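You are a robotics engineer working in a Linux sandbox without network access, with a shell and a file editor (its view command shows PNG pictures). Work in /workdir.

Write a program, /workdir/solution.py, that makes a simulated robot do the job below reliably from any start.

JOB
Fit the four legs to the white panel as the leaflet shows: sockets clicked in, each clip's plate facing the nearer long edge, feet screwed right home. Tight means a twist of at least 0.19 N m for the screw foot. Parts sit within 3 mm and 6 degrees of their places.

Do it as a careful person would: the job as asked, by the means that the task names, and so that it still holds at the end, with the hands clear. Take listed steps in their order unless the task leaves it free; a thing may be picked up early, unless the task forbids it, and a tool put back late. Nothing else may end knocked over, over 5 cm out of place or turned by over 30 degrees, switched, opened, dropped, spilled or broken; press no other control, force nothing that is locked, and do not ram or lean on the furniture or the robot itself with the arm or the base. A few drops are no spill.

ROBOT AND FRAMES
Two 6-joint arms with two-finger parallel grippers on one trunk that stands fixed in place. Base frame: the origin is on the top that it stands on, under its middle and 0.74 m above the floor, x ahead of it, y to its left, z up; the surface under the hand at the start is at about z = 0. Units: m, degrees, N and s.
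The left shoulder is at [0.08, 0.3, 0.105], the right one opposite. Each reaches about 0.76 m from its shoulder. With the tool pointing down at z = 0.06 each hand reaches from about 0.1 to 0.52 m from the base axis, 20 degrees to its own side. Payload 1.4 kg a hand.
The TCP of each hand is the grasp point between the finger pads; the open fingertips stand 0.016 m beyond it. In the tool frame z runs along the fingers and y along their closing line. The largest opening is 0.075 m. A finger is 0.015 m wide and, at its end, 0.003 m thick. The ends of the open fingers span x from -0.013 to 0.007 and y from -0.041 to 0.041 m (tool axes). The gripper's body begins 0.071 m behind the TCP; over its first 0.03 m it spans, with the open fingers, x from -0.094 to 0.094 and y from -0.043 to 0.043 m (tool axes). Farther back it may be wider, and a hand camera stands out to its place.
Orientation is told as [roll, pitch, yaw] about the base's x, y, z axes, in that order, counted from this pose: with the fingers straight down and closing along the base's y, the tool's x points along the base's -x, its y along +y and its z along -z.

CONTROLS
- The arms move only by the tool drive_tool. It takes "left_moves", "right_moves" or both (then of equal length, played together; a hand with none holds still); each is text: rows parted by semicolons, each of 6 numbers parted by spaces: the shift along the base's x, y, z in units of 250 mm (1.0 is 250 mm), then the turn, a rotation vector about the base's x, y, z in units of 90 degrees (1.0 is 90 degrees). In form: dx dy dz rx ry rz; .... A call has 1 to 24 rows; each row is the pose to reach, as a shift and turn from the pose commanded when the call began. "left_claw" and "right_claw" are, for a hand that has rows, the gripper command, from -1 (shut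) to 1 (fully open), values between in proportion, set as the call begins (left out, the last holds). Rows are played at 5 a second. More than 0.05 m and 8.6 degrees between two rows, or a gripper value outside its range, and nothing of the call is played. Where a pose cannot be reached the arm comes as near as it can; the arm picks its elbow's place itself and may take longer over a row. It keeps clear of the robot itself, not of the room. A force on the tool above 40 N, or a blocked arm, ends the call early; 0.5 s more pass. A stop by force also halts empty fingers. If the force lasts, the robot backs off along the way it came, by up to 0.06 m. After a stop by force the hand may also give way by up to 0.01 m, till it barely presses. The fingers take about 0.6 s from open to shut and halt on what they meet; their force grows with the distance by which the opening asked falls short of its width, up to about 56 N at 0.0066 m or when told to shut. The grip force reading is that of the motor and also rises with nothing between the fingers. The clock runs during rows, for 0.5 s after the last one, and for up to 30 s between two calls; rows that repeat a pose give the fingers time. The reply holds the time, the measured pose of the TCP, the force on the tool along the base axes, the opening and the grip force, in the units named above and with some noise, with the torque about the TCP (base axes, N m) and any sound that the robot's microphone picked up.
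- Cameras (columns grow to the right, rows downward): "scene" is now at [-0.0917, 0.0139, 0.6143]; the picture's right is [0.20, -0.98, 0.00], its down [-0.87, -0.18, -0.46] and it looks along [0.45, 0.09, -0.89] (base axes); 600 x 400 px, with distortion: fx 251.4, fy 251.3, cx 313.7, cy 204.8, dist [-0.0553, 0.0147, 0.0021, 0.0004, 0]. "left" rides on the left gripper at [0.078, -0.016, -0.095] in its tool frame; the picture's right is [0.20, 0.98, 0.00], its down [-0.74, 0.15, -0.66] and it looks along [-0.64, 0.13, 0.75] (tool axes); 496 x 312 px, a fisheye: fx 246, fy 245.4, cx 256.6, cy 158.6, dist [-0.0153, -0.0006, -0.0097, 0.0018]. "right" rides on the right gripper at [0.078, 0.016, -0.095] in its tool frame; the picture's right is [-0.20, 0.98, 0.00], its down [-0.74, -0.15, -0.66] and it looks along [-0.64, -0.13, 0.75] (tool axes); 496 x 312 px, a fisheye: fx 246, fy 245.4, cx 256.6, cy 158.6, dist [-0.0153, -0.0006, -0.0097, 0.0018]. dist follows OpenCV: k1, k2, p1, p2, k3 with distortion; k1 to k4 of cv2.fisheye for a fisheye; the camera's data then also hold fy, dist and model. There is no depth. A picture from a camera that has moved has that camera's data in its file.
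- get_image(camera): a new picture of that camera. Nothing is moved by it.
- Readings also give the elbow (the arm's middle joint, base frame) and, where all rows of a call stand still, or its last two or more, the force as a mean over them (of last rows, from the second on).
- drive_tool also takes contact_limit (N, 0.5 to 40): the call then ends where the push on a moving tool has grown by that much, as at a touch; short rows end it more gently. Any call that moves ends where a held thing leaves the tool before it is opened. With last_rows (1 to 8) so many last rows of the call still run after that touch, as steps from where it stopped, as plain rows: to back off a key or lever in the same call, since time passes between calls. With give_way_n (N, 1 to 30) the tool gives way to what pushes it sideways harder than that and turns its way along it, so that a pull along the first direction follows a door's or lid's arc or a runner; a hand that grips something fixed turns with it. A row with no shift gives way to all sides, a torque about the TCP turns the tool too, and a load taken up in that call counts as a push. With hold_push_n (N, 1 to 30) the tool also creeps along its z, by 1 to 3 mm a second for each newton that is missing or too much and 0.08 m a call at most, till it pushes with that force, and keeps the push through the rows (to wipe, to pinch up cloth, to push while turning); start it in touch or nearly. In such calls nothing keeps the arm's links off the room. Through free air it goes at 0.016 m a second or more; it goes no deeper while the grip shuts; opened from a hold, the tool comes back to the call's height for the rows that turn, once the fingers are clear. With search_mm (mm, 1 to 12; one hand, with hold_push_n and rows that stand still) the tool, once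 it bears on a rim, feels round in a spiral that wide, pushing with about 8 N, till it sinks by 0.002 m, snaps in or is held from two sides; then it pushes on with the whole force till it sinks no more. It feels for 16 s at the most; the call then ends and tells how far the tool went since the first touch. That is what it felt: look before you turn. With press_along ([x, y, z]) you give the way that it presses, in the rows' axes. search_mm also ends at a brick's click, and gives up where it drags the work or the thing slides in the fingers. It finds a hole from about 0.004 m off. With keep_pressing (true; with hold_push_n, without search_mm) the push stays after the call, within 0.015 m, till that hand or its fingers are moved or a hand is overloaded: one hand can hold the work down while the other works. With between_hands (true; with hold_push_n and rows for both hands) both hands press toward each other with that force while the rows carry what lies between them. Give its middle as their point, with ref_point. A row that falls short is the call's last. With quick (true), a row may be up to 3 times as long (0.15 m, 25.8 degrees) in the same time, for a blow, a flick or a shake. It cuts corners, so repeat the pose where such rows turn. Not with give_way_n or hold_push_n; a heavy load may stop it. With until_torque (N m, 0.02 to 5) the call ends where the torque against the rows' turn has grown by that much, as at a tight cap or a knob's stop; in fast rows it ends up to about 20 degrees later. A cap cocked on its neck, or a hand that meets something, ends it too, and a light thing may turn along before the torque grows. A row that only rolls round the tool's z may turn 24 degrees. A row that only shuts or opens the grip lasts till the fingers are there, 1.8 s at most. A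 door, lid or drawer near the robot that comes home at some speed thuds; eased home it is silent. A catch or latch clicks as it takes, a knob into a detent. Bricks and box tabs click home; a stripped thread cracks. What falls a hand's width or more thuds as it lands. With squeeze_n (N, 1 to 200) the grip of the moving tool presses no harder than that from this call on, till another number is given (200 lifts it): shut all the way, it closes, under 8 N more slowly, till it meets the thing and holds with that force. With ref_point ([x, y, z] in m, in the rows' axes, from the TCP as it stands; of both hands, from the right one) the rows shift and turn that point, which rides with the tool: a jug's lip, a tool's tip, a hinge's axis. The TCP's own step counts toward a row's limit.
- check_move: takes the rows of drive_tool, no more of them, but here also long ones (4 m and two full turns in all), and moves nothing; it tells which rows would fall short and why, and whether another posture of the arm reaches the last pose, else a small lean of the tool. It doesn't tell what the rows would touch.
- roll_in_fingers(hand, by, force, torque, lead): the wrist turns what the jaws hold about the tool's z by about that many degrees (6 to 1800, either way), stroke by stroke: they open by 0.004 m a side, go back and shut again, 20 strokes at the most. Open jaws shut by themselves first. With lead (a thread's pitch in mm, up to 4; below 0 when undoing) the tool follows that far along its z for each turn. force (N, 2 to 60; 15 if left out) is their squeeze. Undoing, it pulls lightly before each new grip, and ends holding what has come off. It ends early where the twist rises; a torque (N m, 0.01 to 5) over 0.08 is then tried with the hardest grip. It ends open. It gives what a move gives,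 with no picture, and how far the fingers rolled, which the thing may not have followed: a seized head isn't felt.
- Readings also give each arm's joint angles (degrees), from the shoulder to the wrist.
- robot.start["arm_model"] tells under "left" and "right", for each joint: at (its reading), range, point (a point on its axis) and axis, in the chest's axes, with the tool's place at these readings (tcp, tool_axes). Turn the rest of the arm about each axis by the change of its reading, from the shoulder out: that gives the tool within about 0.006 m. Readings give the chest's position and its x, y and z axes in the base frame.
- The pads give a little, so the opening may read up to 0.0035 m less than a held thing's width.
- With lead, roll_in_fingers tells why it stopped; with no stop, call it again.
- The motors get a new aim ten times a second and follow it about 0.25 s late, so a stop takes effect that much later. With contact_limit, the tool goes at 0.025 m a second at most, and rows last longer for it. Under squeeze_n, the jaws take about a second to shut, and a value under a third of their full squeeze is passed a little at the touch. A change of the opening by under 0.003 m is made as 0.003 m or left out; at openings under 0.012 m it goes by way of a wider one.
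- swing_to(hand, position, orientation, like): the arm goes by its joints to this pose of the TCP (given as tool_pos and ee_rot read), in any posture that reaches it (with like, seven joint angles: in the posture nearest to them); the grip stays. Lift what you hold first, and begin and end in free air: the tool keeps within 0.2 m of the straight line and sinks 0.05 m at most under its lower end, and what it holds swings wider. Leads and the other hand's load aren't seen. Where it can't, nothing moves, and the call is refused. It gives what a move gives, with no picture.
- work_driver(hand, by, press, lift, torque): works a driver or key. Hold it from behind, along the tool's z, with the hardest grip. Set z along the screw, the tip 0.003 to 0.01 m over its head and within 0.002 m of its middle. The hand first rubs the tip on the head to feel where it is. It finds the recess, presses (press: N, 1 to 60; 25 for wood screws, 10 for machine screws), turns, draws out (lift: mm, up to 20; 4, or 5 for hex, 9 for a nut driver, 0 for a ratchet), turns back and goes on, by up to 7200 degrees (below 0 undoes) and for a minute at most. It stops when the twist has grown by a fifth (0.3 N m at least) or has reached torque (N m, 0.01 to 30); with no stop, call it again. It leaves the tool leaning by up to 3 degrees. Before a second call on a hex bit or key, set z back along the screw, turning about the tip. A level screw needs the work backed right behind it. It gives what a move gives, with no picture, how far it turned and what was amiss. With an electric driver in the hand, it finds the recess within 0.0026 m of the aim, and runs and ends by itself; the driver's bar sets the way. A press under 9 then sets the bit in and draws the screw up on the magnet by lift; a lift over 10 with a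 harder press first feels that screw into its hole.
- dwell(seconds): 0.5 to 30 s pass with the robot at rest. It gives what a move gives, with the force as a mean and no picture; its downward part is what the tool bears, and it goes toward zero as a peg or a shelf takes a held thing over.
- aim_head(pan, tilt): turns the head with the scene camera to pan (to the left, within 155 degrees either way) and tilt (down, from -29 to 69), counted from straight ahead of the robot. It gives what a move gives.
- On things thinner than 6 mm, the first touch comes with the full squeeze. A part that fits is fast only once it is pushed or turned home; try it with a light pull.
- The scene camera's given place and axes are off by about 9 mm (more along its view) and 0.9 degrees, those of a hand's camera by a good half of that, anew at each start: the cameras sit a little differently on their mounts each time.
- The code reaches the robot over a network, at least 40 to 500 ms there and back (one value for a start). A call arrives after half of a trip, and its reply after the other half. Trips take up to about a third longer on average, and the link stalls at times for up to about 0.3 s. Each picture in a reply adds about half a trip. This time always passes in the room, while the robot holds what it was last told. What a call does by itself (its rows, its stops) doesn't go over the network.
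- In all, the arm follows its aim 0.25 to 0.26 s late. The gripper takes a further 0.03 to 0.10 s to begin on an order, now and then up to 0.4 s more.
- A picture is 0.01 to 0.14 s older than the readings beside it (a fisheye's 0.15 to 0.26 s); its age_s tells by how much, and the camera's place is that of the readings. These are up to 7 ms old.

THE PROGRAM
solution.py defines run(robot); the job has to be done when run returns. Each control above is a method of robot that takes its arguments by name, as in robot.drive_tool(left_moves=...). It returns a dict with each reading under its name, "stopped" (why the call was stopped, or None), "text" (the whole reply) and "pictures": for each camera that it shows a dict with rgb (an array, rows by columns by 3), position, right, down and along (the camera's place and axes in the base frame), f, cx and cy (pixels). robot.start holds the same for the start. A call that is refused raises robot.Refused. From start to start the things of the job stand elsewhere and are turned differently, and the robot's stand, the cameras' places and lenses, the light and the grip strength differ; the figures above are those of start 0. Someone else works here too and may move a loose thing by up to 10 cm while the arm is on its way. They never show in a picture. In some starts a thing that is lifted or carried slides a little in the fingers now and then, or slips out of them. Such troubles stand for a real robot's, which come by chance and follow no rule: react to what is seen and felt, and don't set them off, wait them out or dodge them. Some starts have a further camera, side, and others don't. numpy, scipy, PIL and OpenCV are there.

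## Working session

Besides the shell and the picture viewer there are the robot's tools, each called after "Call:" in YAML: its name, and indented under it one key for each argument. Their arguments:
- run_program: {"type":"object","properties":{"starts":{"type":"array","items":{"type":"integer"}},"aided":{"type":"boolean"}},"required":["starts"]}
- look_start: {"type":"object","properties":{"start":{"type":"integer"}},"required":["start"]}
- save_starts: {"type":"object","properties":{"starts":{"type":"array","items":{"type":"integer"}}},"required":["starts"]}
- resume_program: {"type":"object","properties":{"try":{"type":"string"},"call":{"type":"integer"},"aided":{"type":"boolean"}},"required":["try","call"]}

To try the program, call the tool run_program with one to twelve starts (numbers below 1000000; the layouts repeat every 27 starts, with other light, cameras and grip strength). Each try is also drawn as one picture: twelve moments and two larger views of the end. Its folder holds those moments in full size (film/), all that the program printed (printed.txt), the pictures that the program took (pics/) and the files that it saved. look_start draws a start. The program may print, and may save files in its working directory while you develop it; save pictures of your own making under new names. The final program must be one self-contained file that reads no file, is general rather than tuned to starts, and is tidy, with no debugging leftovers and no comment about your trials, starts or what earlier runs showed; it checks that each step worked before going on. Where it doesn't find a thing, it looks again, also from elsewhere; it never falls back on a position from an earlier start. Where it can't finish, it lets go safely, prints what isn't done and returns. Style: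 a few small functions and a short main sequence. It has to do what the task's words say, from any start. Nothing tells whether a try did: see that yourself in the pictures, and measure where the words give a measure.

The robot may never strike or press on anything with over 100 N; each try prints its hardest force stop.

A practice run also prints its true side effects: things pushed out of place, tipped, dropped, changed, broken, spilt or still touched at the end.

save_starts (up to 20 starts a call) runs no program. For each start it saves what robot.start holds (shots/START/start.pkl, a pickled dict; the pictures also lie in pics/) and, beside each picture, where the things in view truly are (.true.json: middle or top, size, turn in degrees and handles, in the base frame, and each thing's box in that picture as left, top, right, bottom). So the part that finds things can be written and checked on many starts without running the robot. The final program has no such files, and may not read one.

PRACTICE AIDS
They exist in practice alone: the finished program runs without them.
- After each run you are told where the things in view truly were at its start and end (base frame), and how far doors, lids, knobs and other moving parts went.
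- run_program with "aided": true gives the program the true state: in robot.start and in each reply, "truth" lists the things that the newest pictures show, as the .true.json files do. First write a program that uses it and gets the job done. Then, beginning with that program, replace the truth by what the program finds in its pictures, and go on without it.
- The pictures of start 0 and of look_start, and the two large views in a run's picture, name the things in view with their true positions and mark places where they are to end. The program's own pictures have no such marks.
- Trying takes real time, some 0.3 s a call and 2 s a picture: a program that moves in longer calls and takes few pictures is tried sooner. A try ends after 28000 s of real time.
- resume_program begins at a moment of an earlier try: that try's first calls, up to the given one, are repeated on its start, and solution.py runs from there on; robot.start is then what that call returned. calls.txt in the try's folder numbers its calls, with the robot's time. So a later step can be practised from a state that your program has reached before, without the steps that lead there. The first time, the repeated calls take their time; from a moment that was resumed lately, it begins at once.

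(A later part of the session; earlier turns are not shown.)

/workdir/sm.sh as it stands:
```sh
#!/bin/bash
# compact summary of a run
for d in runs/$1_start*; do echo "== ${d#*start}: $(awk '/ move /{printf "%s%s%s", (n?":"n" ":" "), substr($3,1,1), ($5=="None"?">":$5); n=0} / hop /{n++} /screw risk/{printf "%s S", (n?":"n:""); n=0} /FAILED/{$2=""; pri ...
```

Call:
run_program:
  starts: [441,442,443,444,445,446,447,448,449,450,451,452]
  aided: true

```text
start 441: the program ran to its end; ended at 2056 s after 1749 calls; force stops 0; side effects: none; picture: runs/068_start441/film.png
truly, at the start (base frame, m): leg tube middle [0.298, 0.333, 0.048], turned -41.0 degrees; plinth clip middle [0.271, -0.088, 0.04], turned -49.0 degrees; leg tube middle [0.474, 0.537, 0.048], turned -174.0 degrees; plinth clip middle [0.259, -0.17, 0.035], turned -90.0 degrees; leg tube middle [0.152, 0.211, 0.048], turned 30.0 degrees; plinth clip middle [0.261, -0.243, 0.035], turned -97.0 degrees; leg tube middle [0.422, 0.453, 0.048], turned -27.0 degrees; plinth clip middle [0.259, -0.32, 0.035], turned -90.0 degrees; leg socket middle [0.265, 0.395, 0.034], turned -90.0 degrees; screw foot middle [0.412, -0.156, 0.02], turned 100.0 degrees; leg socket middle [0.18, 0.438, 0.02], turned 64.0 degrees; screw foot middle [0.436, -0.273, 0.019], turned -121.0 degrees; leg socket middle [0.17, 0.572, 0.02], turned -15.0 degrees; screw foot middle [0.161, -0.185, 0.019], turned 54.0 degrees; leg socket middle [0.244, 0.677, 0.023], turned -173.0 degrees; screw foot middle [0.432, -0.08, 0.019], turned 102.0 degrees
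truly, at the end (base frame, m): leg tube middle [0.405, 0.25, 0.07], turned -65.0 degrees; plinth clip middle [0.258, 0.05, 0.055], turned -90.0 degrees; leg tube middle [0.265, 0.25, 0.07], turned -180.0 degrees; plinth clip middle [0.412, 0.05, 0.055], turned 90.0 degrees; leg tube middle [0.405, 0.05, 0.071], turned 41.0 degrees; plinth clip middle [0.412, 0.25, 0.055], turned 91.0 degrees; leg tube middle [0.265, 0.05, 0.07], turned -79.0 degrees; plinth clip middle [0.259, 0.25, 0.055], turned -92.0 degrees; leg socket middle [0.405, 0.25, 0.026], turned 178.0 degrees; screw foot middle [0.405, 0.05, 0.114], turned 150.0 degrees; leg socket middle [0.265, 0.05, 0.026], turned -67.0 degrees; screw foot middle [0.265, 0.05, 0.114], turned -43.0 degrees; leg socket middle [0.265, 0.25, 0.026], turned -96.0 degrees; screw foot middle [0.265, 0.25, 0.114], turned -152.0 degrees; leg socket middle [0.405, 0.05, 0.026], turned 109.0 degrees; screw foot middle [0.405, 0.25, 0.114], turned 148.0 degrees
All four legs are fitted.

start 442: the program ran to its end; ended at 3673 s after 2378 calls; force stops 0; side effects: none; picture: runs/068_start442/film.png
truly, at the start (base frame, m): leg tube middle [0.384, 0.358, 0.048], turned 160.0 degrees; plinth clip middle [0.285, -0.163, 0.035], turned 64.0 degrees; leg tube middle [0.126, 0.39, 0.048], turned 153.0 degrees; plinth clip middle [0.293, -0.255, 0.035], turned 154.0 degrees; leg tube middle [0.516, 0.524, 0.048], turned -106.0 degrees; plinth clip middle [0.209, -0.295, 0.035], turned -90.0 degrees; leg tube middle [0.415, 0.557, 0.048], turned -153.0 degrees; plinth clip middle [0.287, -0.339, 0.035], turned -175.0 degrees; leg socket middle [0.215, 0.345, 0.034], turned -90.0 degrees; screw foot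 middle [0.382, -0.25, 0.019], turned 111.0 degrees; leg socket middle [0.107, 0.464, 0.02], turned -30.0 degrees; screw foot middle [0.198, -0.437, 0.019], turned 69.0 degrees; leg socket middle [0.134, 0.543, 0.02], turned 91.0 degrees; screw foot middle [0.098, -0.105, 0.019], turned -33.0 degrees; leg socket middle [0.221, 0.644, 0.02], turned 98.0 degrees; screw foot middle [0.503, -0.375, 0.019], turned 119.0 degrees
truly, at the end (base frame, m): leg tube middle [0.355, 0.2, 0.07], turned 175.0 degrees; plinth clip middle [0.36, 0.0, 0.055], turned 89.0 degrees; leg tube middle [0.215, 0.2, 0.071], turned 40.0 degrees; plinth clip middle [0.361, 0.2, 0.055], turned 88.0 degrees; leg tube middle [0.355, 0.0, 0.07], turned -179.0 degrees; plinth clip middle [0.209, 0.198, 0.055], turned -81.0 degrees; leg tube middle [0.215, 0.0, 0.07], turned 174.0 degrees; plinth clip middle [0.209, 0.0, 0.055], turned -89.0 degrees; leg socket middle [0.215, 0.0, 0.026], turned 151.0 degrees; screw foot middle [0.438, -0.026, 0.022], turned 78.0 degrees; leg socket middle [0.355, 0.0, 0.026], turned 157.0 degrees; screw foot middle [0.355, 0.2, 0.114], turned -87.0 degrees; leg socket middle [0.215, 0.2, 0.026], turned 5.0 degrees; screw foot middle [0.355, 0.0, 0.114], turned -56.0 degrees; leg socket middle [0.355, 0.2, 0.026], turned -12.0 degrees; screw foot middle [0.215, 0.0, 0.114], turned -103.0 degrees
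Looking again, as the left arm was stopped on its way.
Looking again, as no foot can be got to its place.
Looking again, as no foot can be got to its place.
Looking again, as a foot cannot be grasped.
Looking again, as no foot can be got to its place.
Looking again, as a foot cannot be grasped.
Looking again, as no foot can be got to its place.
Looking again, as no foot can be got to its place.
Looking again, as no foot can be got to its place.
Not finished: no foot can be got to its place.
Leg 4 lacks: foot, screwing home.

start 443: the program ran to its end; ended at 2225 s after 1864 calls; force stops 0; side effects: none; picture: runs/068_start443/film.png
truly, at the start (base frame, m): leg tube middle [0.244, 0.319, 0.048], turned -96.0 degrees; plinth clip middle [0.251, -0.137, 0.035], turned -91.0 degrees; leg tube middle [0.081, 0.505, 0.048], turned -158.0 degrees; plinth clip middle [0.33, -0.174, 0.035], turned -22.0 degrees; leg tube middle [0.434, 0.317, 0.048], turned -92.0 degrees; plinth clip middle [0.259, -0.245, 0.035], turned -90.0 degrees; leg tube middle [0.491, 0.502, 0.048], turned -140.0 degrees; plinth clip middle [0.259, -0.32, 0.035], turned -90.0 degrees; leg socket middle [0.206, 0.389, 0.022], turned -14.0 degrees; screw foot middle [0.158, 0.01, 0.019], turned 128.0 degrees; leg socket middle [0.17, 0.499, 0.02], turned 8.0 degrees; screw foot middle [0.097, -0.164, 0.019], turned 22.0 degrees; leg socket middle [0.265, 0.545, 0.034], turned -90.0 degrees; screw foot middle [0.476, -0.163, 0.019], turned 123.0 degrees; leg socket middle [0.249, 0.71, 0.02], turned -162.0 degrees; screw foot middle [0.238, -0.433, 0.019], turned 102.0 degrees
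truly, at the end (base frame, m): leg tube middle [0.265, 0.25, 0.07], turned -89.0 degrees; plinth clip middle [0.259, 0.05, 0.055], turned -90.0 degrees; leg tube middle [0.405, 0.25, 0.07], turned 136.0 degrees; plinth clip middle [0.411, 0.25, 0.055], turned 90.0 degrees; leg tube middle [0.265, 0.05, 0.07], turned -152.0 degrees; plinth clip middle [0.259, 0.25, 0.055], turned -91.0 degrees; leg tube middle [0.405, 0.05, 0.071], turned -163.0 degrees; plinth clip middle [0.411, 0.05, 0.055], turned 87.0 degrees; leg socket middle [0.405, 0.25, 0.026], turned 23.0 degrees; screw foot middle [0.265, 0.05, 0.114], turned 141.0 degrees; leg socket middle [0.265, 0.25, 0.026], turned -75.0 degrees; screw foot middle [0.405, 0.25, 0.114], turned 156.0 degrees; leg socket middle [0.265, 0.05, 0.026], turned 157.0 degrees; screw foot middle [0.405, 0.05, 0.114], turned -179.0 degrees; leg socket middle [0.405, 0.05, 0.026], turned 87.0 degrees; screw foot middle [0.265, 0.25, 0.114], turned -135.0 degrees
Looking again, as the fingers missed a foot.
All four legs are fitted.

start 444: the program ran to its end; ended at 2707 s after 1825 calls; force stops 0; side effects: none; picture: runs/068_start444/film.png
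truly, at the start (base frame, m): leg tube middle [0.449, 0.416, 0.048], turned -33.0 degrees; plinth clip middle [0.259, 0.005, 0.035], turned -90.0 degrees; plinth clip middle [0.286, -0.074, 0.039], turned -51.0 degrees; leg tube middle [0.201, 0.629, 0.048], turned 20.0 degrees; plinth clip middle [0.365, -0.084, 0.035], turned 99.0 degrees; leg tube middle [0.014, 0.474, 0.048], turned -21.0 degrees; plinth clip middle [0.259, -0.22, 0.035], turned -90.0 degrees; leg socket middle [0.265, 0.495, 0.034], turned -90.0 degrees; screw foot middle [0.142, 0.07, 0.019], turned 170.0 degrees; leg socket middle [0.414, 0.542, 0.022], turned 130.0 degrees; screw foot middle [0.437, 0.036, 0.019], turned 38.0 degrees; leg socket middle [0.265, 0.645, 0.034], turned -90.0 degrees; screw foot middle [0.172, -0.235, 0.019], turned -4.0 degrees; leg socket middle [0.363, 0.727, 0.034], turned 23.0 degrees; screw foot middle [0.402, -0.272, 0.02], turned 138.0 degrees; leaflet middle [0.608, 0.209, 0.133], turned -84.0 degrees
truly, at the end (base frame, m): leg tube middle [0.405, 0.35, 0.07], turned -2.0 degrees; plinth clip middle [0.259, 0.35, 0.055], turned -93.0 degrees; leg tube middle [0.265, 0.35, 0.07], turned 59.0 degrees; plinth clip middle [0.259, 0.15, 0.055], turned -92.0 degrees; leg tube middle [0.265, 0.15, 0.07], turned -30.0 degrees; plinth clip middle [0.412, 0.35, 0.055], turned 89.0 degrees; leg tube middle [0.405, 0.15, 0.07], turned -128.0 degrees; plinth clip middle [0.412, 0.15, 0.055], turned 88.0 degrees; leg socket middle [0.265, 0.35, 0.026], turned -123.0 degrees; screw foot middle [0.405, 0.35, 0.114], turned -90.0 degrees; leg socket middle [0.405, 0.15, 0.026], turned 55.0 degrees; screw foot middle [0.405, 0.15, 0.114], turned 79.0 degrees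; leg socket middle [0.265, 0.15, 0.026], turned -173.0 degrees; screw foot middle [0.265, 0.35, 0.114], turned -133.0 degrees; leg socket middle [0.405, 0.35, 0.026], turned -27.0 degrees; screw foot middle [0.265, 0.15, 0.114], turned -100.0 degrees
All four legs are fitted.

start 445: the program ran to its end; ended at 2029 s after 1709 calls; force stops 0; side effects: none; picture: runs/068_start445/film.png
truly, at the start (base frame, m): leg tube middle [0.271, 0.443, 0.048], turned -108.0 degrees; plinth clip middle [0.344, -0.011, 0.035], turned -109.0 degrees; leg tube middle [0.051, 0.612, 0.048], turned -85.0 degrees; plinth clip middle [0.259, -0.07, 0.035], turned -90.0 degrees; leg tube middle [0.47, 0.805, 0.048], turned -84.0 degrees; plinth clip middle [0.31, -0.131, 0.035], turned -78.0 degrees; leg tube middle [0.059, 0.542, 0.048], turned 137.0 degrees; plinth clip middle [0.275, -0.215, 0.04], turned -48.0 degrees; leg socket middle [0.167, 0.539, 0.02], turned 24.0 degrees; screw foot middle [0.51, -0.189, 0.019], turned -87.0 degrees; leg socket middle [0.265, 0.57, 0.034], turned -90.0 degrees; screw foot middle [0.41, -0.144, 0.02], turned -55.0 degrees; leg socket middle [0.265, 0.72, 0.034], turned 42.0 degrees; screw foot middle [0.151, 0.025, 0.019], turned 101.0 degrees; leg socket middle [0.268, 0.818, 0.02], turned -74.0 degrees; screw foot middle [0.304, -0.322, 0.019], turned 1.0 degrees
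truly, at the end (base frame, m): leg tube middle [0.265, 0.15, 0.07], turned -132.0 degrees; plinth clip middle [0.258, 0.35, 0.055], turned -90.0 degrees; leg tube middle [0.405, 0.35, 0.07], turned -119.0 degrees; plinth clip middle [0.259, 0.15, 0.055], turned -90.0 degrees; leg tube middle [0.265, 0.35, 0.071], turned -42.0 degrees; plinth clip middle [0.411, 0.15, 0.055], turned 89.0 degrees; leg tube middle [0.405, 0.15, 0.07], turned 60.0 degrees; plinth clip middle [0.411, 0.35, 0.055], turned 90.0 degrees; leg socket middle [0.265, 0.15, 0.026], turned -80.0 degrees; screw foot middle [0.265, 0.15, 0.114], turned 9.0 degrees; leg socket middle [0.265, 0.35, 0.026], turned -115.0 degrees; screw foot middle [0.405, 0.15, 0.114], turned 9.0 degrees; leg socket middle [0.405, 0.35, 0.026], turned -25.0 degrees; screw foot middle [0.405, 0.35, 0.114], turned -133.0 degrees; leg socket middle [0.405, 0.15, 0.026], turned -176.0 degrees; screw foot middle [0.265, 0.35, 0.114], turned -144.0 degrees
All four legs are fitted.

start 446: the program ran to its end; ended at 2116 s after 1761 calls; force stops 0; side effects: none; picture: runs/068_start446/film.png
truly, at the start (base frame, m): leg tube middle [0.481, 0.415, 0.048], turned 134.0 degrees; plinth clip middle [0.351, -0.155, 0.035], turned -65.0 degrees; leg tube middle [0.516, 0.673, 0.048], turned -125.0 degrees; plinth clip middle [0.259, -0.17, 0.035], turned -90.0 degrees; leg tube middle [0.452, 0.643, 0.048], turned 153.0 degrees; plinth clip middle [0.289, -0.254, 0.038], turned 62.0 degrees; leg tube middle [0.25, 0.678, 0.048], turned 100.0 degrees; plinth clip middle [0.259, -0.32, 0.035], turned -90.0 degrees; leg socket middle [0.278, 0.33, 0.02], turned -156.0 degrees; screw foot middle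 [0.404, -0.04, 0.02], turned -114.0 degrees; leg socket middle [0.206, 0.43, 0.022], turned -135.0 degrees; screw foot middle [0.148, -0.336, 0.019], turned 168.0 degrees; leg socket middle [0.265, 0.545, 0.034], turned -90.0 degrees; screw foot middle [0.513, -0.118, 0.019], turned -160.0 degrees; leg socket middle [0.169, 0.625, 0.02], turned 145.0 degrees; screw foot middle [0.341, -0.397, 0.019], turned 52.0 degrees
truly, at the end (base frame, m): leg tube middle [0.405, 0.25, 0.07], turned 105.0 degrees; plinth clip middle [0.258, 0.05, 0.055], turned -90.0 degrees; leg tube middle [0.265, 0.25, 0.07], turned -108.0 degrees; plinth clip middle [0.259, 0.25, 0.055], turned -92.0 degrees; leg tube middle [0.405, 0.05, 0.07], turned 113.0 degrees; plinth clip middle [0.412, 0.05, 0.055], turned 89.0 degrees; leg tube middle [0.265, 0.05, 0.07], turned 13.0 degrees; plinth clip middle [0.411, 0.25, 0.055], turned 89.0 degrees; leg socket middle [0.405, 0.25, 0.026], turned -109.0 degrees; screw foot middle [0.405, 0.25, 0.114], turned -71.0 degrees; leg socket middle [0.405, 0.05, 0.026], turned -172.0 degrees; screw foot middle [0.265, 0.25, 0.114], turned -47.0 degrees; leg socket middle [0.265, 0.25, 0.026], turned -152.0 degrees; screw foot middle [0.405, 0.05, 0.114], turned -121.0 degrees; leg socket middle [0.265, 0.05, 0.026], turned -4.0 degrees; screw foot middle [0.265, 0.05, 0.114], turned 166.0 degrees
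All four legs are fitted.

start 447: the program ran to its end; ended at 2194 s after 1718 calls; force stops 0; side effects: none; picture: runs/068_start447/film.png
truly, at the start (base frame, m): leg tube middle [0.242, 0.384, 0.048], turned -23.0 degrees; plinth clip middle [0.317, -0.046, 0.035], turned 116.0 degrees; leg tube middle [0.398, 0.396, 0.048], turned -36.0 degrees; plinth clip middle [0.281, -0.13, 0.035], turned -97.0 degrees; leg tube middle [0.393, 0.49, 0.048], turned -151.0 degrees; plinth clip middle [0.21, -0.153, 0.038], turned 0.0 degrees; leg tube middle [0.428, 0.623, 0.048], turned -9.0 degrees; plinth clip middle [0.209, -0.27, 0.035], turned -90.0 degrees; leg socket middle [0.15, 0.447, 0.021], turned -100.0 degrees; screw foot middle [0.024, -0.163, 0.019], turned -64.0 degrees; leg socket middle [0.215, 0.52, 0.034], turned -90.0 degrees; screw foot middle [-0.02, 0.123, 0.019], turned -45.0 degrees; leg socket middle [0.122, 0.573, 0.02], turned -171.0 degrees; screw foot middle [0.311, -0.348, 0.019], turned 118.0 degrees; leg socket middle [0.15, 0.701, 0.021], turned 120.0 degrees; screw foot middle [0.472, -0.216, 0.019], turned 138.0 degrees
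truly, at the end (base frame, m): leg tube middle [0.215, 0.1, 0.07], turned -74.0 degrees; plinth clip middle [0.362, 0.3, 0.055], turned 92.0 degrees; leg tube middle [0.355, 0.3, 0.07], turned -14.0 degrees; plinth clip middle [0.209, 0.1, 0.055], turned -91.0 degrees; leg tube middle [0.355, 0.1, 0.071], turned -177.0 degrees; plinth clip middle [0.362, 0.1, 0.055], turned 88.0 degrees; leg tube middle [0.215, 0.3, 0.07], turned 22.0 degrees; plinth clip middle [0.209, 0.3, 0.055], turned -91.0 degrees; leg socket middle [0.215, 0.3, 0.026], turned -167.0 degrees; screw foot middle [0.215, 0.3, 0.114], turned -15.0 degrees; leg socket middle [0.215, 0.1, 0.026], turned 149.0 degrees; screw foot middle [0.355, 0.3, 0.114], turned 77.0 degrees; leg socket middle [0.355, 0.3, 0.026], turned 94.0 degrees; screw foot middle [0.355, 0.1, 0.114], turned -131.0 degrees; leg socket middle [0.355, 0.1, 0.026], turned -90.0 degrees; screw foot middle [0.215, 0.1, 0.114], turned -122.0 degrees
All four legs are fitted.

start 448: the program ran to its end; ended at 2303 s after 1672 calls; force stops 0; side effects: none; picture: runs/068_start448/film.png
truly, at the start (base frame, m): leg tube middle [0.042, 0.571, 0.048], turned -125.0 degrees; plinth clip middle [0.259, -0.095, 0.035], turned -90.0 degrees; leg tube middle [0.554, 0.44, 0.048], turned -113.0 degrees; plinth clip middle [0.287, -0.161, 0.038], turned 104.0 degrees; leg tube middle [0.452, 0.695, 0.048], turned -72.0 degrees; plinth clip middle [0.242, -0.243, 0.038], turned 0.0 degrees; leg tube middle [0.324, 0.715, 0.048], turned 35.0 degrees; plinth clip middle [0.309, -0.319, 0.035], turned -29.0 degrees; leg socket middle [0.191, 0.433, 0.02], turned 76.0 degrees; screw foot middle [0.408, -0.033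, 0.019], turned -177.0 degrees; leg socket middle [0.265, 0.47, 0.034], turned -90.0 degrees; screw foot middle [0.206, -0.351, 0.02], turned 104.0 degrees; leg socket middle [0.157, 0.541, 0.02], turned 79.0 degrees; screw foot middle [0.159, -0.067, 0.019], turned -99.0 degrees; leg socket middle [0.225, 0.706, 0.02], turned 170.0 degrees; screw foot middle [0.301, -0.43, 0.019], turned 15.0 degrees
truly, at the end (base frame, m): leg tube middle [0.265, 0.05, 0.07], turned 129.0 degrees; plinth clip middle [0.259, 0.25, 0.055], turned -91.0 degrees; leg tube middle [0.405, 0.05, 0.07], turned -132.0 degrees; plinth clip middle [0.412, 0.05, 0.055], turned 88.0 degrees; leg tube middle [0.265, 0.25, 0.07], turned -73.0 degrees; plinth clip middle [0.412, 0.25, 0.055], turned 89.0 degrees; leg tube middle [0.405, 0.25, 0.07], turned -2.0 degrees; plinth clip middle [0.259, 0.05, 0.055], turned -90.0 degrees; leg socket middle [0.405, 0.05, 0.026], turned -33.0 degrees; screw foot middle [0.405, 0.25, 0.114], turned -93.0 degrees; leg socket middle [0.265, 0.25, 0.026], turned -139.0 degrees; screw foot middle [0.265, 0.25, 0.114], turned -6.0 degrees; leg socket middle [0.265, 0.05, 0.026], turned -61.0 degrees; screw foot middle [0.265, 0.05, 0.114], turned -34.0 degrees; leg socket middle [0.405, 0.25, 0.026], turned 81.0 degrees; screw foot middle [0.405, 0.05, 0.114], turned 117.0 degrees
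All four legs are fitted.

start 449: the program ran to its end; ended at 2302 s after 1817 calls; force stops 0; side effects: none; picture: runs/068_start449/film.png
truly, at the start (base frame, m): leg tube middle [0.476, 0.363, 0.048], turned 44.0 degrees; plinth clip middle [0.259, -0.145, 0.035], turned -90.0 degrees; leg tube middle [0.073, 0.506, 0.048], turned -152.0 degrees; plinth clip middle [0.262, -0.221, 0.035], turned -88.0 degrees; leg tube middle [0.514, 0.519, 0.048], turned -113.0 degrees; plinth clip middle [0.261, -0.294, 0.035], turned -93.0 degrees; leg tube middle [0.411, 0.464, 0.048], turned 156.0 degrees; plinth clip middle [0.259, -0.37, 0.035], turned -90.0 degrees; leg socket middle [0.196, 0.331, 0.02], turned 39.0 degrees; screw foot middle [0.43, -0.176, 0.019], turned 26.0 degrees; leg socket middle [0.205, 0.417, 0.022], turned -118.0 degrees; screw foot middle [0.424, -0.34, 0.019], turned 76.0 degrees; leg socket middle [0.265, 0.495, 0.034], turned -90.0 degrees; screw foot middle [0.148, -0.085, 0.019], turned 98.0 degrees; leg socket middle [0.311, 0.64, 0.02], turned 67.0 degrees; screw foot middle [0.154, -0.248, 0.019], turned -148.0 degrees
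truly, at the end (base frame, m): leg tube middle [0.265, 0.0, 0.07], turned -6.0 degrees; plinth clip middle [0.259, 0.2, 0.055], turned -91.0 degrees; leg tube middle [0.265, 0.2, 0.07], turned 132.0 degrees; plinth clip middle [0.259, 0.0, 0.055], turned -92.0 degrees; leg tube middle [0.405, 0.0, 0.07], turned 177.0 degrees; plinth clip middle [0.411, 0.2, 0.055], turned 90.0 degrees; leg tube middle [0.405, 0.2, 0.07], turned 109.0 degrees; plinth clip middle [0.411, 0.0, 0.055], turned 89.0 degrees; leg socket middle [0.405, 0.0, 0.026], turned -90.0 degrees; screw foot middle [0.405, 0.0, 0.114], turned 34.0 degrees; leg socket middle [0.265, 0.0, 0.026], turned 82.0 degrees; screw foot middle [0.265, 0.0, 0.114], turned 156.0 degrees; leg socket middle [0.265, 0.2, 0.026], turned -175.0 degrees; screw foot middle [0.405, 0.2, 0.114], turned 150.0 degrees; leg socket middle [0.405, 0.2, 0.026], turned -15.0 degrees; screw foot middle [0.265, 0.2, 0.114], turned 17.0 degrees
All four legs are fitted.

start 450: the program ran to its end; ended at 2310 s after 1832 calls; force stops 0; side effects: none; picture: runs/068_start450/film.png
truly, at the start (base frame, m): leg tube middle [0.087, 0.67, 0.048], turned 141.0 degrees; plinth clip middle [0.331, -0.039, 0.035], turned -22.0 degrees; leg tube middle [0.413, 0.797, 0.048], turned -116.0 degrees; plinth clip middle [0.259, -0.12, 0.035], turned -90.0 degrees; leg tube middle [0.24, 0.772, 0.048], turned -102.0 degrees; plinth clip middle [0.296, -0.186, 0.038], turned -63.0 degrees; leg tube middle [0.494, 0.493, 0.048], turned -9.0 degrees; plinth clip middle [0.259, -0.27, 0.035], turned -90.0 degrees; leg socket middle [0.225, 0.392, 0.022], turned -135.0 degrees; screw foot middle [0.388, -0.376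, 0.019], turned 84.0 degrees; leg socket middle [0.265, 0.52, 0.034], turned -90.0 degrees; screw foot middle [0.424, -0.158, 0.019], turned -113.0 degrees; leg socket middle [0.172, 0.552, 0.02], turned 127.0 degrees; screw foot middle [0.455, 0.013, 0.019], turned -42.0 degrees; leg socket middle [0.265, 0.67, 0.034], turned -90.0 degrees; screw foot middle [0.102, 0.03, 0.019], turned -38.0 degrees
truly, at the end (base frame, m): leg tube middle [0.265, 0.1, 0.07], turned 50.0 degrees; plinth clip middle [0.411, 0.3, 0.055], turned 89.0 degrees; leg tube middle [0.265, 0.3, 0.07], turned -97.0 degrees; plinth clip middle [0.259, 0.3, 0.055], turned -92.0 degrees; leg tube middle [0.405, 0.1, 0.07], turned -158.0 degrees; plinth clip middle [0.259, 0.1, 0.055], turned -90.0 degrees; leg tube middle [0.405, 0.3, 0.07], turned -22.0 degrees; plinth clip middle [0.412, 0.1, 0.055], turned 89.0 degrees; leg socket middle [0.405, 0.1, 0.026], turned -68.0 degrees; screw foot middle [0.405, 0.1, 0.114], turned 172.0 degrees; leg socket middle [0.265, 0.3, 0.026], turned -125.0 degrees; screw foot middle [0.265, 0.1, 0.114], turned -35.0 degrees; leg socket middle [0.405, 0.3, 0.026], turned 83.0 degrees; screw foot middle [0.405, 0.3, 0.114], turned 5.0 degrees; leg socket middle [0.265, 0.1, 0.026], turned 168.0 degrees; screw foot middle [0.265, 0.3, 0.114], turned 160.0 degrees
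Looking again, as a socket is no longer where it was.
All four legs are fitted.

start 451: the program ran to its end; ended at 2347 s after 2078 calls; force stops 0; side effects: none; picture: runs/068_start451/film.png
truly, at the start (base frame, m): leg tube middle [0.447, 0.491, 0.048], turned -123.0 degrees; plinth clip middle [0.382, -0.023, 0.035], turned 115.0 degrees; leg tube middle [0.355, 0.57, 0.048], turned -90.0 degrees; plinth clip middle [0.259, -0.07, 0.035], turned -90.0 degrees; leg tube middle [0.121, 0.439, 0.048], turned 42.0 degrees; plinth clip middle [0.259, -0.145, 0.035], turned -90.0 degrees; leg tube middle [0.142, 0.578, 0.048], turned 159.0 degrees; plinth clip middle [0.333, -0.217, 0.035], turned 81.0 degrees; leg socket middle [0.207, 0.462, 0.022], turned -13.0 degrees; screw foot middle [0.089, 0.083, 0.019], turned 73.0 degrees; leg socket middle [0.265, 0.57, 0.034], turned -90.0 degrees; screw foot middle [0.11, -0.176, 0.019], turned -20.0 degrees; leg socket middle [0.265, 0.645, 0.034], turned -90.0 degrees; screw foot middle [0.467, 0.041, 0.019], turned 81.0 degrees; leg socket middle [0.274, 0.789, 0.02], turned -145.0 degrees; screw foot middle [0.164, -0.08, 0.019], turned -86.0 degrees
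truly, at the end (base frame, m): leg tube middle [0.265, 0.15, 0.07], turned -153.0 degrees; plinth clip middle [0.412, 0.35, 0.055], turned 88.0 degrees; leg tube middle [0.405, 0.35, 0.07], turned -90.0 degrees; plinth clip middle [0.258, 0.35, 0.055], turned -90.0 degrees; leg tube middle [0.265, 0.35, 0.071], turned -4.0 degrees; plinth clip middle [0.259, 0.15, 0.055], turned -90.0 degrees; leg tube middle [0.405, 0.15, 0.07], turned 52.0 degrees; plinth clip middle [0.411, 0.15, 0.055], turned 91.0 degrees; leg socket middle [0.405, 0.15, 0.026], turned 34.0 degrees; screw foot middle [0.265, 0.15, 0.114], turned -148.0 degrees; leg socket middle [0.265, 0.15, 0.026], turned 148.0 degrees; screw foot middle [0.265, 0.35, 0.114], turned 164.0 degrees; leg socket middle [0.265, 0.35, 0.026], turned -128.0 degrees; screw foot middle [0.405, 0.15, 0.114], turned 80.0 degrees; leg socket middle [0.405, 0.35, 0.026], turned 91.0 degrees; screw foot middle [0.405, 0.35, 0.114], turned 33.0 degrees
Looking again, as the fingers met something at a foot.
All four legs are fitted.

start 452: the program ran to its end; ended at 2710 s after 1818 calls; force stops 0; side effects: none; picture: runs/068_start452/film.png
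truly, at the start (base frame, m): leg tube middle [0.216, 0.331, 0.048], turned -8.0 degrees; plinth clip middle [0.259, -0.095, 0.035], turned -90.0 degrees; leg tube middle [0.411, 0.411, 0.048], turned 6.0 degrees; plinth clip middle [0.259, -0.17, 0.035], turned -90.0 degrees; leg tube middle [0.335, 0.713, 0.048], turned 110.0 degrees; plinth clip middle [0.259, -0.245, 0.035], turned -90.0 degrees; leg tube middle [0.411, 0.645, 0.048], turned -113.0 degrees; plinth clip middle [0.321, -0.307, 0.035], turned 180.0 degrees; leg socket middle [0.307, 0.351, 0.033], turned 130.0 degrees; screw foot middle [0.371, -0.016, 0.019], turned 99.0 degrees; leg socket middle [0.171, 0.469, 0.02], turned -106.0 degrees; screw foot middle [0.223, -0.388, 0.019], turned -67.0 degrees; leg socket middle [0.17, 0.579, 0.02], turned 116.0 degrees; screw foot middle [0.429, -0.342, 0.019], turned 52.0 degrees; leg socket middle [0.232, 0.682, 0.021], turned -176.0 degrees; screw foot middle [0.151, -0.107, 0.019], turned -12.0 degrees
truly, at the end (base frame, m): leg tube middle [0.265, 0.25, 0.07], turned -8.0 degrees; plinth clip middle [0.259, 0.25, 0.055], turned -91.0 degrees; leg tube middle [0.265, 0.05, 0.07], turned -30.0 degrees; plinth clip middle [0.258, 0.05, 0.055], turned -88.0 degrees; leg tube middle [0.405, 0.05, 0.07], turned 45.0 degrees; plinth clip middle [0.412, 0.25, 0.055], turned 90.0 degrees; leg tube middle [0.405, 0.25, 0.071], turned -130.0 degrees; plinth clip middle [0.412, 0.05, 0.055], turned 90.0 degrees; leg socket middle [0.265, 0.25, 0.026], turned 139.0 degrees; screw foot middle [0.264, 0.25, 0.114], turned 68.0 degrees; leg socket middle [0.405, 0.25, 0.026], turned 155.0 degrees; screw foot middle [0.405, 0.25, 0.114], turned 158.0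 degrees; leg socket middle [0.265, 0.05, 0.026], turned -12.0 degrees; screw foot middle [0.405, 0.05, 0.114], turned 148.0 degrees; leg socket middle [0.405, 0.05, 0.026], turned 15.0 degrees; screw foot middle [0.265, 0.05, 0.114], turned 53.0 degrees
Looking again, as a foot cannot be grasped.
All four legs are fitted.
```

```bash
cd /workdir; ./sm.sh 068; grep -n -B12 -A45 'FAILED the left arm was stopped' runs/068_start442/log.txt | cut -c1-190 | grep -v stroke
```

```text
== 441:  s3:1 s2:1 s1:1 s0:1 t2:1 t1:1 t3:1 t0:1 c2:4 c> c1:2 c> c3:1 c> c0:1 f2:1 S f1:1 S f0:1 S f> f3:1 S
== 442:  s3:1 s1:2 s2:1 s0:1 t1:2 t2:1 t0:1 t3:1 c2:1 c0:1 c> c1:1 c> c3:1 f2:1 S f0:1 S f1 THUD1331 [1332  the left arm was stopped on its way] f1:1 S [1628  no foot can be got to its place] [1710  no foot can be got to its place] f3 [1810  a foot cannot be grasped] [1903  no foot can be got to its place] f3 [2003  a foot cannot be grasped] [2099  no foot can be got to its place] [2183  no foot can be got to its place] [2279  no foot can be got to its place] [2372  no foot can be got to its place]
== 443:  s2:1 s3:1 s0:1 s> s1:1 t2:1 t1:1 t0:1 t3:1 c2:1 c1:1 c> c3:1 c> c0:1 f2:1 S f0:1 S f1:1 S f> [1536  the fingers missed a foot] f> f3:1 S
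== 444:  s3:2 s2:1 s1:1 s0:5 t2:1 t1:1 t0:1 t3:1 c3:2 c1:2 c2:1 c> c0:3 f1:1 S f0:1 S f2:1 S f> f3:1 S
== 445:  s3:1 s2:1 s1:1 s0:1 t1:1 t2:1 t0:1 t3:1 c3:1 c2:1 c1:1 c> c0:2 f1:1 S f0:1 S f2:1 S f> f3:1 S
== 446:  s3:1 s2:1 s1:1 s0:1 t2:1 t1:1 t0:1 t3:1 c2:1 c0:4 c> c3:2 c> c1:2 f2:1 S f1:1 S f0:1 S f> f3:2 S
== 447:  s2:1 s1:1 s0:1 s3:1 t1:1 t0:4 t2:1 t3:1 c2:1 c1:2 c0:1 c> c3:1 f2:1 S f0:1 S f1:1 S f> f3:1 S
== 448:  s3:1 s2:2 s1:1 s0:1 t2:1 t1:1 t0:1 t3:1 c3:1 c2:1 c0:1 c> c1:1 f2:1 S f1:1 S f0:1 S f> f3:1 S
== 449:  s3:1 s1:1 s2:1 s0:1 t1:1 t2:1 t3:1 t0:1 c2:1 c3:1 c> c1:4 c> c0:3 f1:1 S f2:1 S f0:1 S f> f3:1 S
== 450:  s3:1 s2:1 s1 [265  a socket is no longer where it was] s1:1 s0:1 t2:1 t1:4 t0:1 t3:1 c1:2 c2:3 c3:1 c> c0:1 f2:1 S f1:1 S f0:1 S f3:1 S
== 451:  s3:1 s2:1 s1:4 s0:1 t1:1 t0:1 t2:1 t3:1 c3:2 c1:1 c2:3 c0:25 f1:1 S f0:1 S f2:1 S f3 !1775 [1776  the fingers met something at a foot] f> f3:1 S
== 452:  s3:1 s2:1 s1:1 s0:1 t2:1 t1:1 t0:3 t3:1 c3:1 c2:4 c> c1:1 c> c0:1 f2:1 S f0:1 S f> f1:1 S f3 [1494  a foot cannot be grasped] f3:1 S
404-1310   grasp lean 40 risk 2.833 [-60.  59.  41.  36.  -1.  -3.]
405-1313   look 0.8194 [ 0.371 -0.255  0.019] tilt 1 | ok off [-11  -5   0] tilt 0 yaw 111
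406-1313   grasp lean 45 risk 2.808 [-60.  56.  47.  32.  -1.  -4.]
407-1316   look 0.7618 [ 0.371 -0.255  0.019] tilt 2 | ok off [-11  -5   0] tilt 0 yaw 111
408-1316   grasp lean 45 risk 2.706 [-60.  57.  46.  32.  -1.  -4.]
409-1319   look 0.7753 [ 0.371 -0.255  0.019] tilt 2 | ok off [-11  -5   0] tilt 0 yaw 111
410-1319   grasp lean 45 risk 2.626 [-60.  57.  46.  33.  -1.  -4.]
411-1325   shut [ 0.2  0.6 -0.1] [ 0.2 -0.   0.4] 49
412-1330   fits 0.5607 0.5697
413-1330   load [-0.3  0.2  1.3] [ 0.1 -0.5 -0.1] 49 [ 0.372 -0.254  0.063] tilt 1 | ok off [-10  -6  -1] tilt 0 yaw 111
414-1330   carry risk 0.04447 [-17. -23. 115.  43.   3.   2.]
415-1331 !! drive_tool stopped in row 10 (left hand): the held thing left the tool; the commanded pose is now the measured one heard: thud
416:1332 FAILED the left arm was stopped on its way
417-1425 site foot 0.7435 {'foot': 0.74, 'socket': 0.42} [ 0.184 -0.442  0.023] tilt 3 | ok off [-14  -5   4] tilt 0 yaw 69
418-1425 site foot 0.3722 {'foot': 0.37} [ 0.423 -0.038  0.022] tilt 56 | ok off [-15 -12   0] tilt 72 yaw 78
419-1425 survey
420-   foot [ 0.184 -0.442  0.023] tilt 3 | ok off [-14  -5   4] tilt 0 yaw 69
421-   foot [ 0.423 -0.038  0.022] tilt 56 | ok off [-15 -12   0] tilt 72 yaw 78
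422-1426 CHECKPOINT
423-1426 move foot leg 1 risk 2.7 right [ 0.1844 -0.4422  0.0235] direct
424-1427   grasp lean 45 risk 2.7 [-23. -37. 151.  42.  37.  59.]
425-1430   look 0.5734 [ 0.182 -0.442  0.023] tilt 2 | ok off [-16  -5   4] tilt 0 yaw 69
426-1430   grasp lean 45 risk 3.715 [-20. -30. 148.  48.  41.  74.]
427-1433   look 0.558 [ 0.183 -0.443  0.022] tilt 2 | ok off [-15  -6   3] tilt 0 yaw 69
428-1433   grasp lean 45 risk 3.325 [-21. -30. 148.  47.  40.  74.]
429-1436   look 0.5391 [ 0.182 -0.444  0.022] tilt 2 | ok off [-16  -7   3] tilt 0 yaw 69
430-1436   grasp lean 45 risk 3.433 [-21. -31. 149.  47.  41.  73.]
431-1441   shut [ 0.2 -0.4  0.4] [-0.6 -0.9 -0.2] 49.1
432-1446   fits 0.5692 0.5893
433-1446   load [-1.  -1.3  0.8] [ 1.2 -0.6 -1.2] 49.1 [ 0.18  -0.444  0.07 ] tilt 1 | ok off [-16  -6   3] tilt 1 yaw 69
434-1446   carry risk 0.1036 [60. 41. 40. 51. -0.  3.]
435-1449   fits 0.61 0.6163
436-1449   load [-0.3 -0.  -0.3] [ 0.  -0.1 -0. ] 49.1 [0.353 0.189 0.172] tilt 1 | ok off [-3 -3  1] tilt 1 yaw -137
437-1449   under [0.353 0.196 0.072] tilt 1 | ok off [-3 -4  2] tilt 1 yaw 126
438-1449   mouth 0.5888 [ 2.3 -0.2  2. ]
439-1460    hop [ 2.4 -0.3] True [ 1.3 -0.2 -6.9] [1.8 2.9 0.8]
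440-1463   seated [ 0.1 -1.5  0.7] [0.8 3.1 2.3]
441-1471   fitted 0.6349 [ 1.5 -1.2  2.5] [-0.9  1.6 -0. ] [0.353 0.195 0.126] tilt 2 | ok off [-4 -5  2] tilt 1 yaw -137
442-1472 CHECKPOINT
443-1472 screw risk 0.9605 left half 60 way 0 lean 25 [-19.  -6. 108.  52.  -0.  -1.]
455-1568    tighten 121 36.13 [ 0.1  7.8  5.4 -3.  -5.3  4.4] 0.253 [0.06 0.12 0.22 0.28 0.25] [-8.7 -0.1 32.1] [ 2.6  2.8 -9.5] c -4/7 f -57/8 s -3/2 t -155/8 z 0.115 rel 98
456-1569    pressed [ 1.3 -0.3 30.1]
457-1583    tighten  98 35.58 [ 0.1  7.8  5.3 -3.1 -6.2  4.3] 0.2814 [0.14 0.22 0.3  0.24 0.31] [-8.1 -0.9 31.2] [ 2.7  0.6 -8.9] c -13/5 f -101/8 s -12/2 t 161/8 z 0.115 rel 98
458-1584    pressed [ 0.3  0.1 28.9]
459-1592   clip 0.5482 -13.46 [ 0.5  0.8 -0.9] c -13/0 f -103/0 s -12/0 t 159/0 z 0.114 rel 98
460-1598    turn -6.732 5.5 -0.2033 [1.1 0.3 8.8] c -3/1 f -91/6 s -12/1 t 171/6 z 0.115 rel 98
461-1599    pressed [ 0.4 -0.6 27.5]
```

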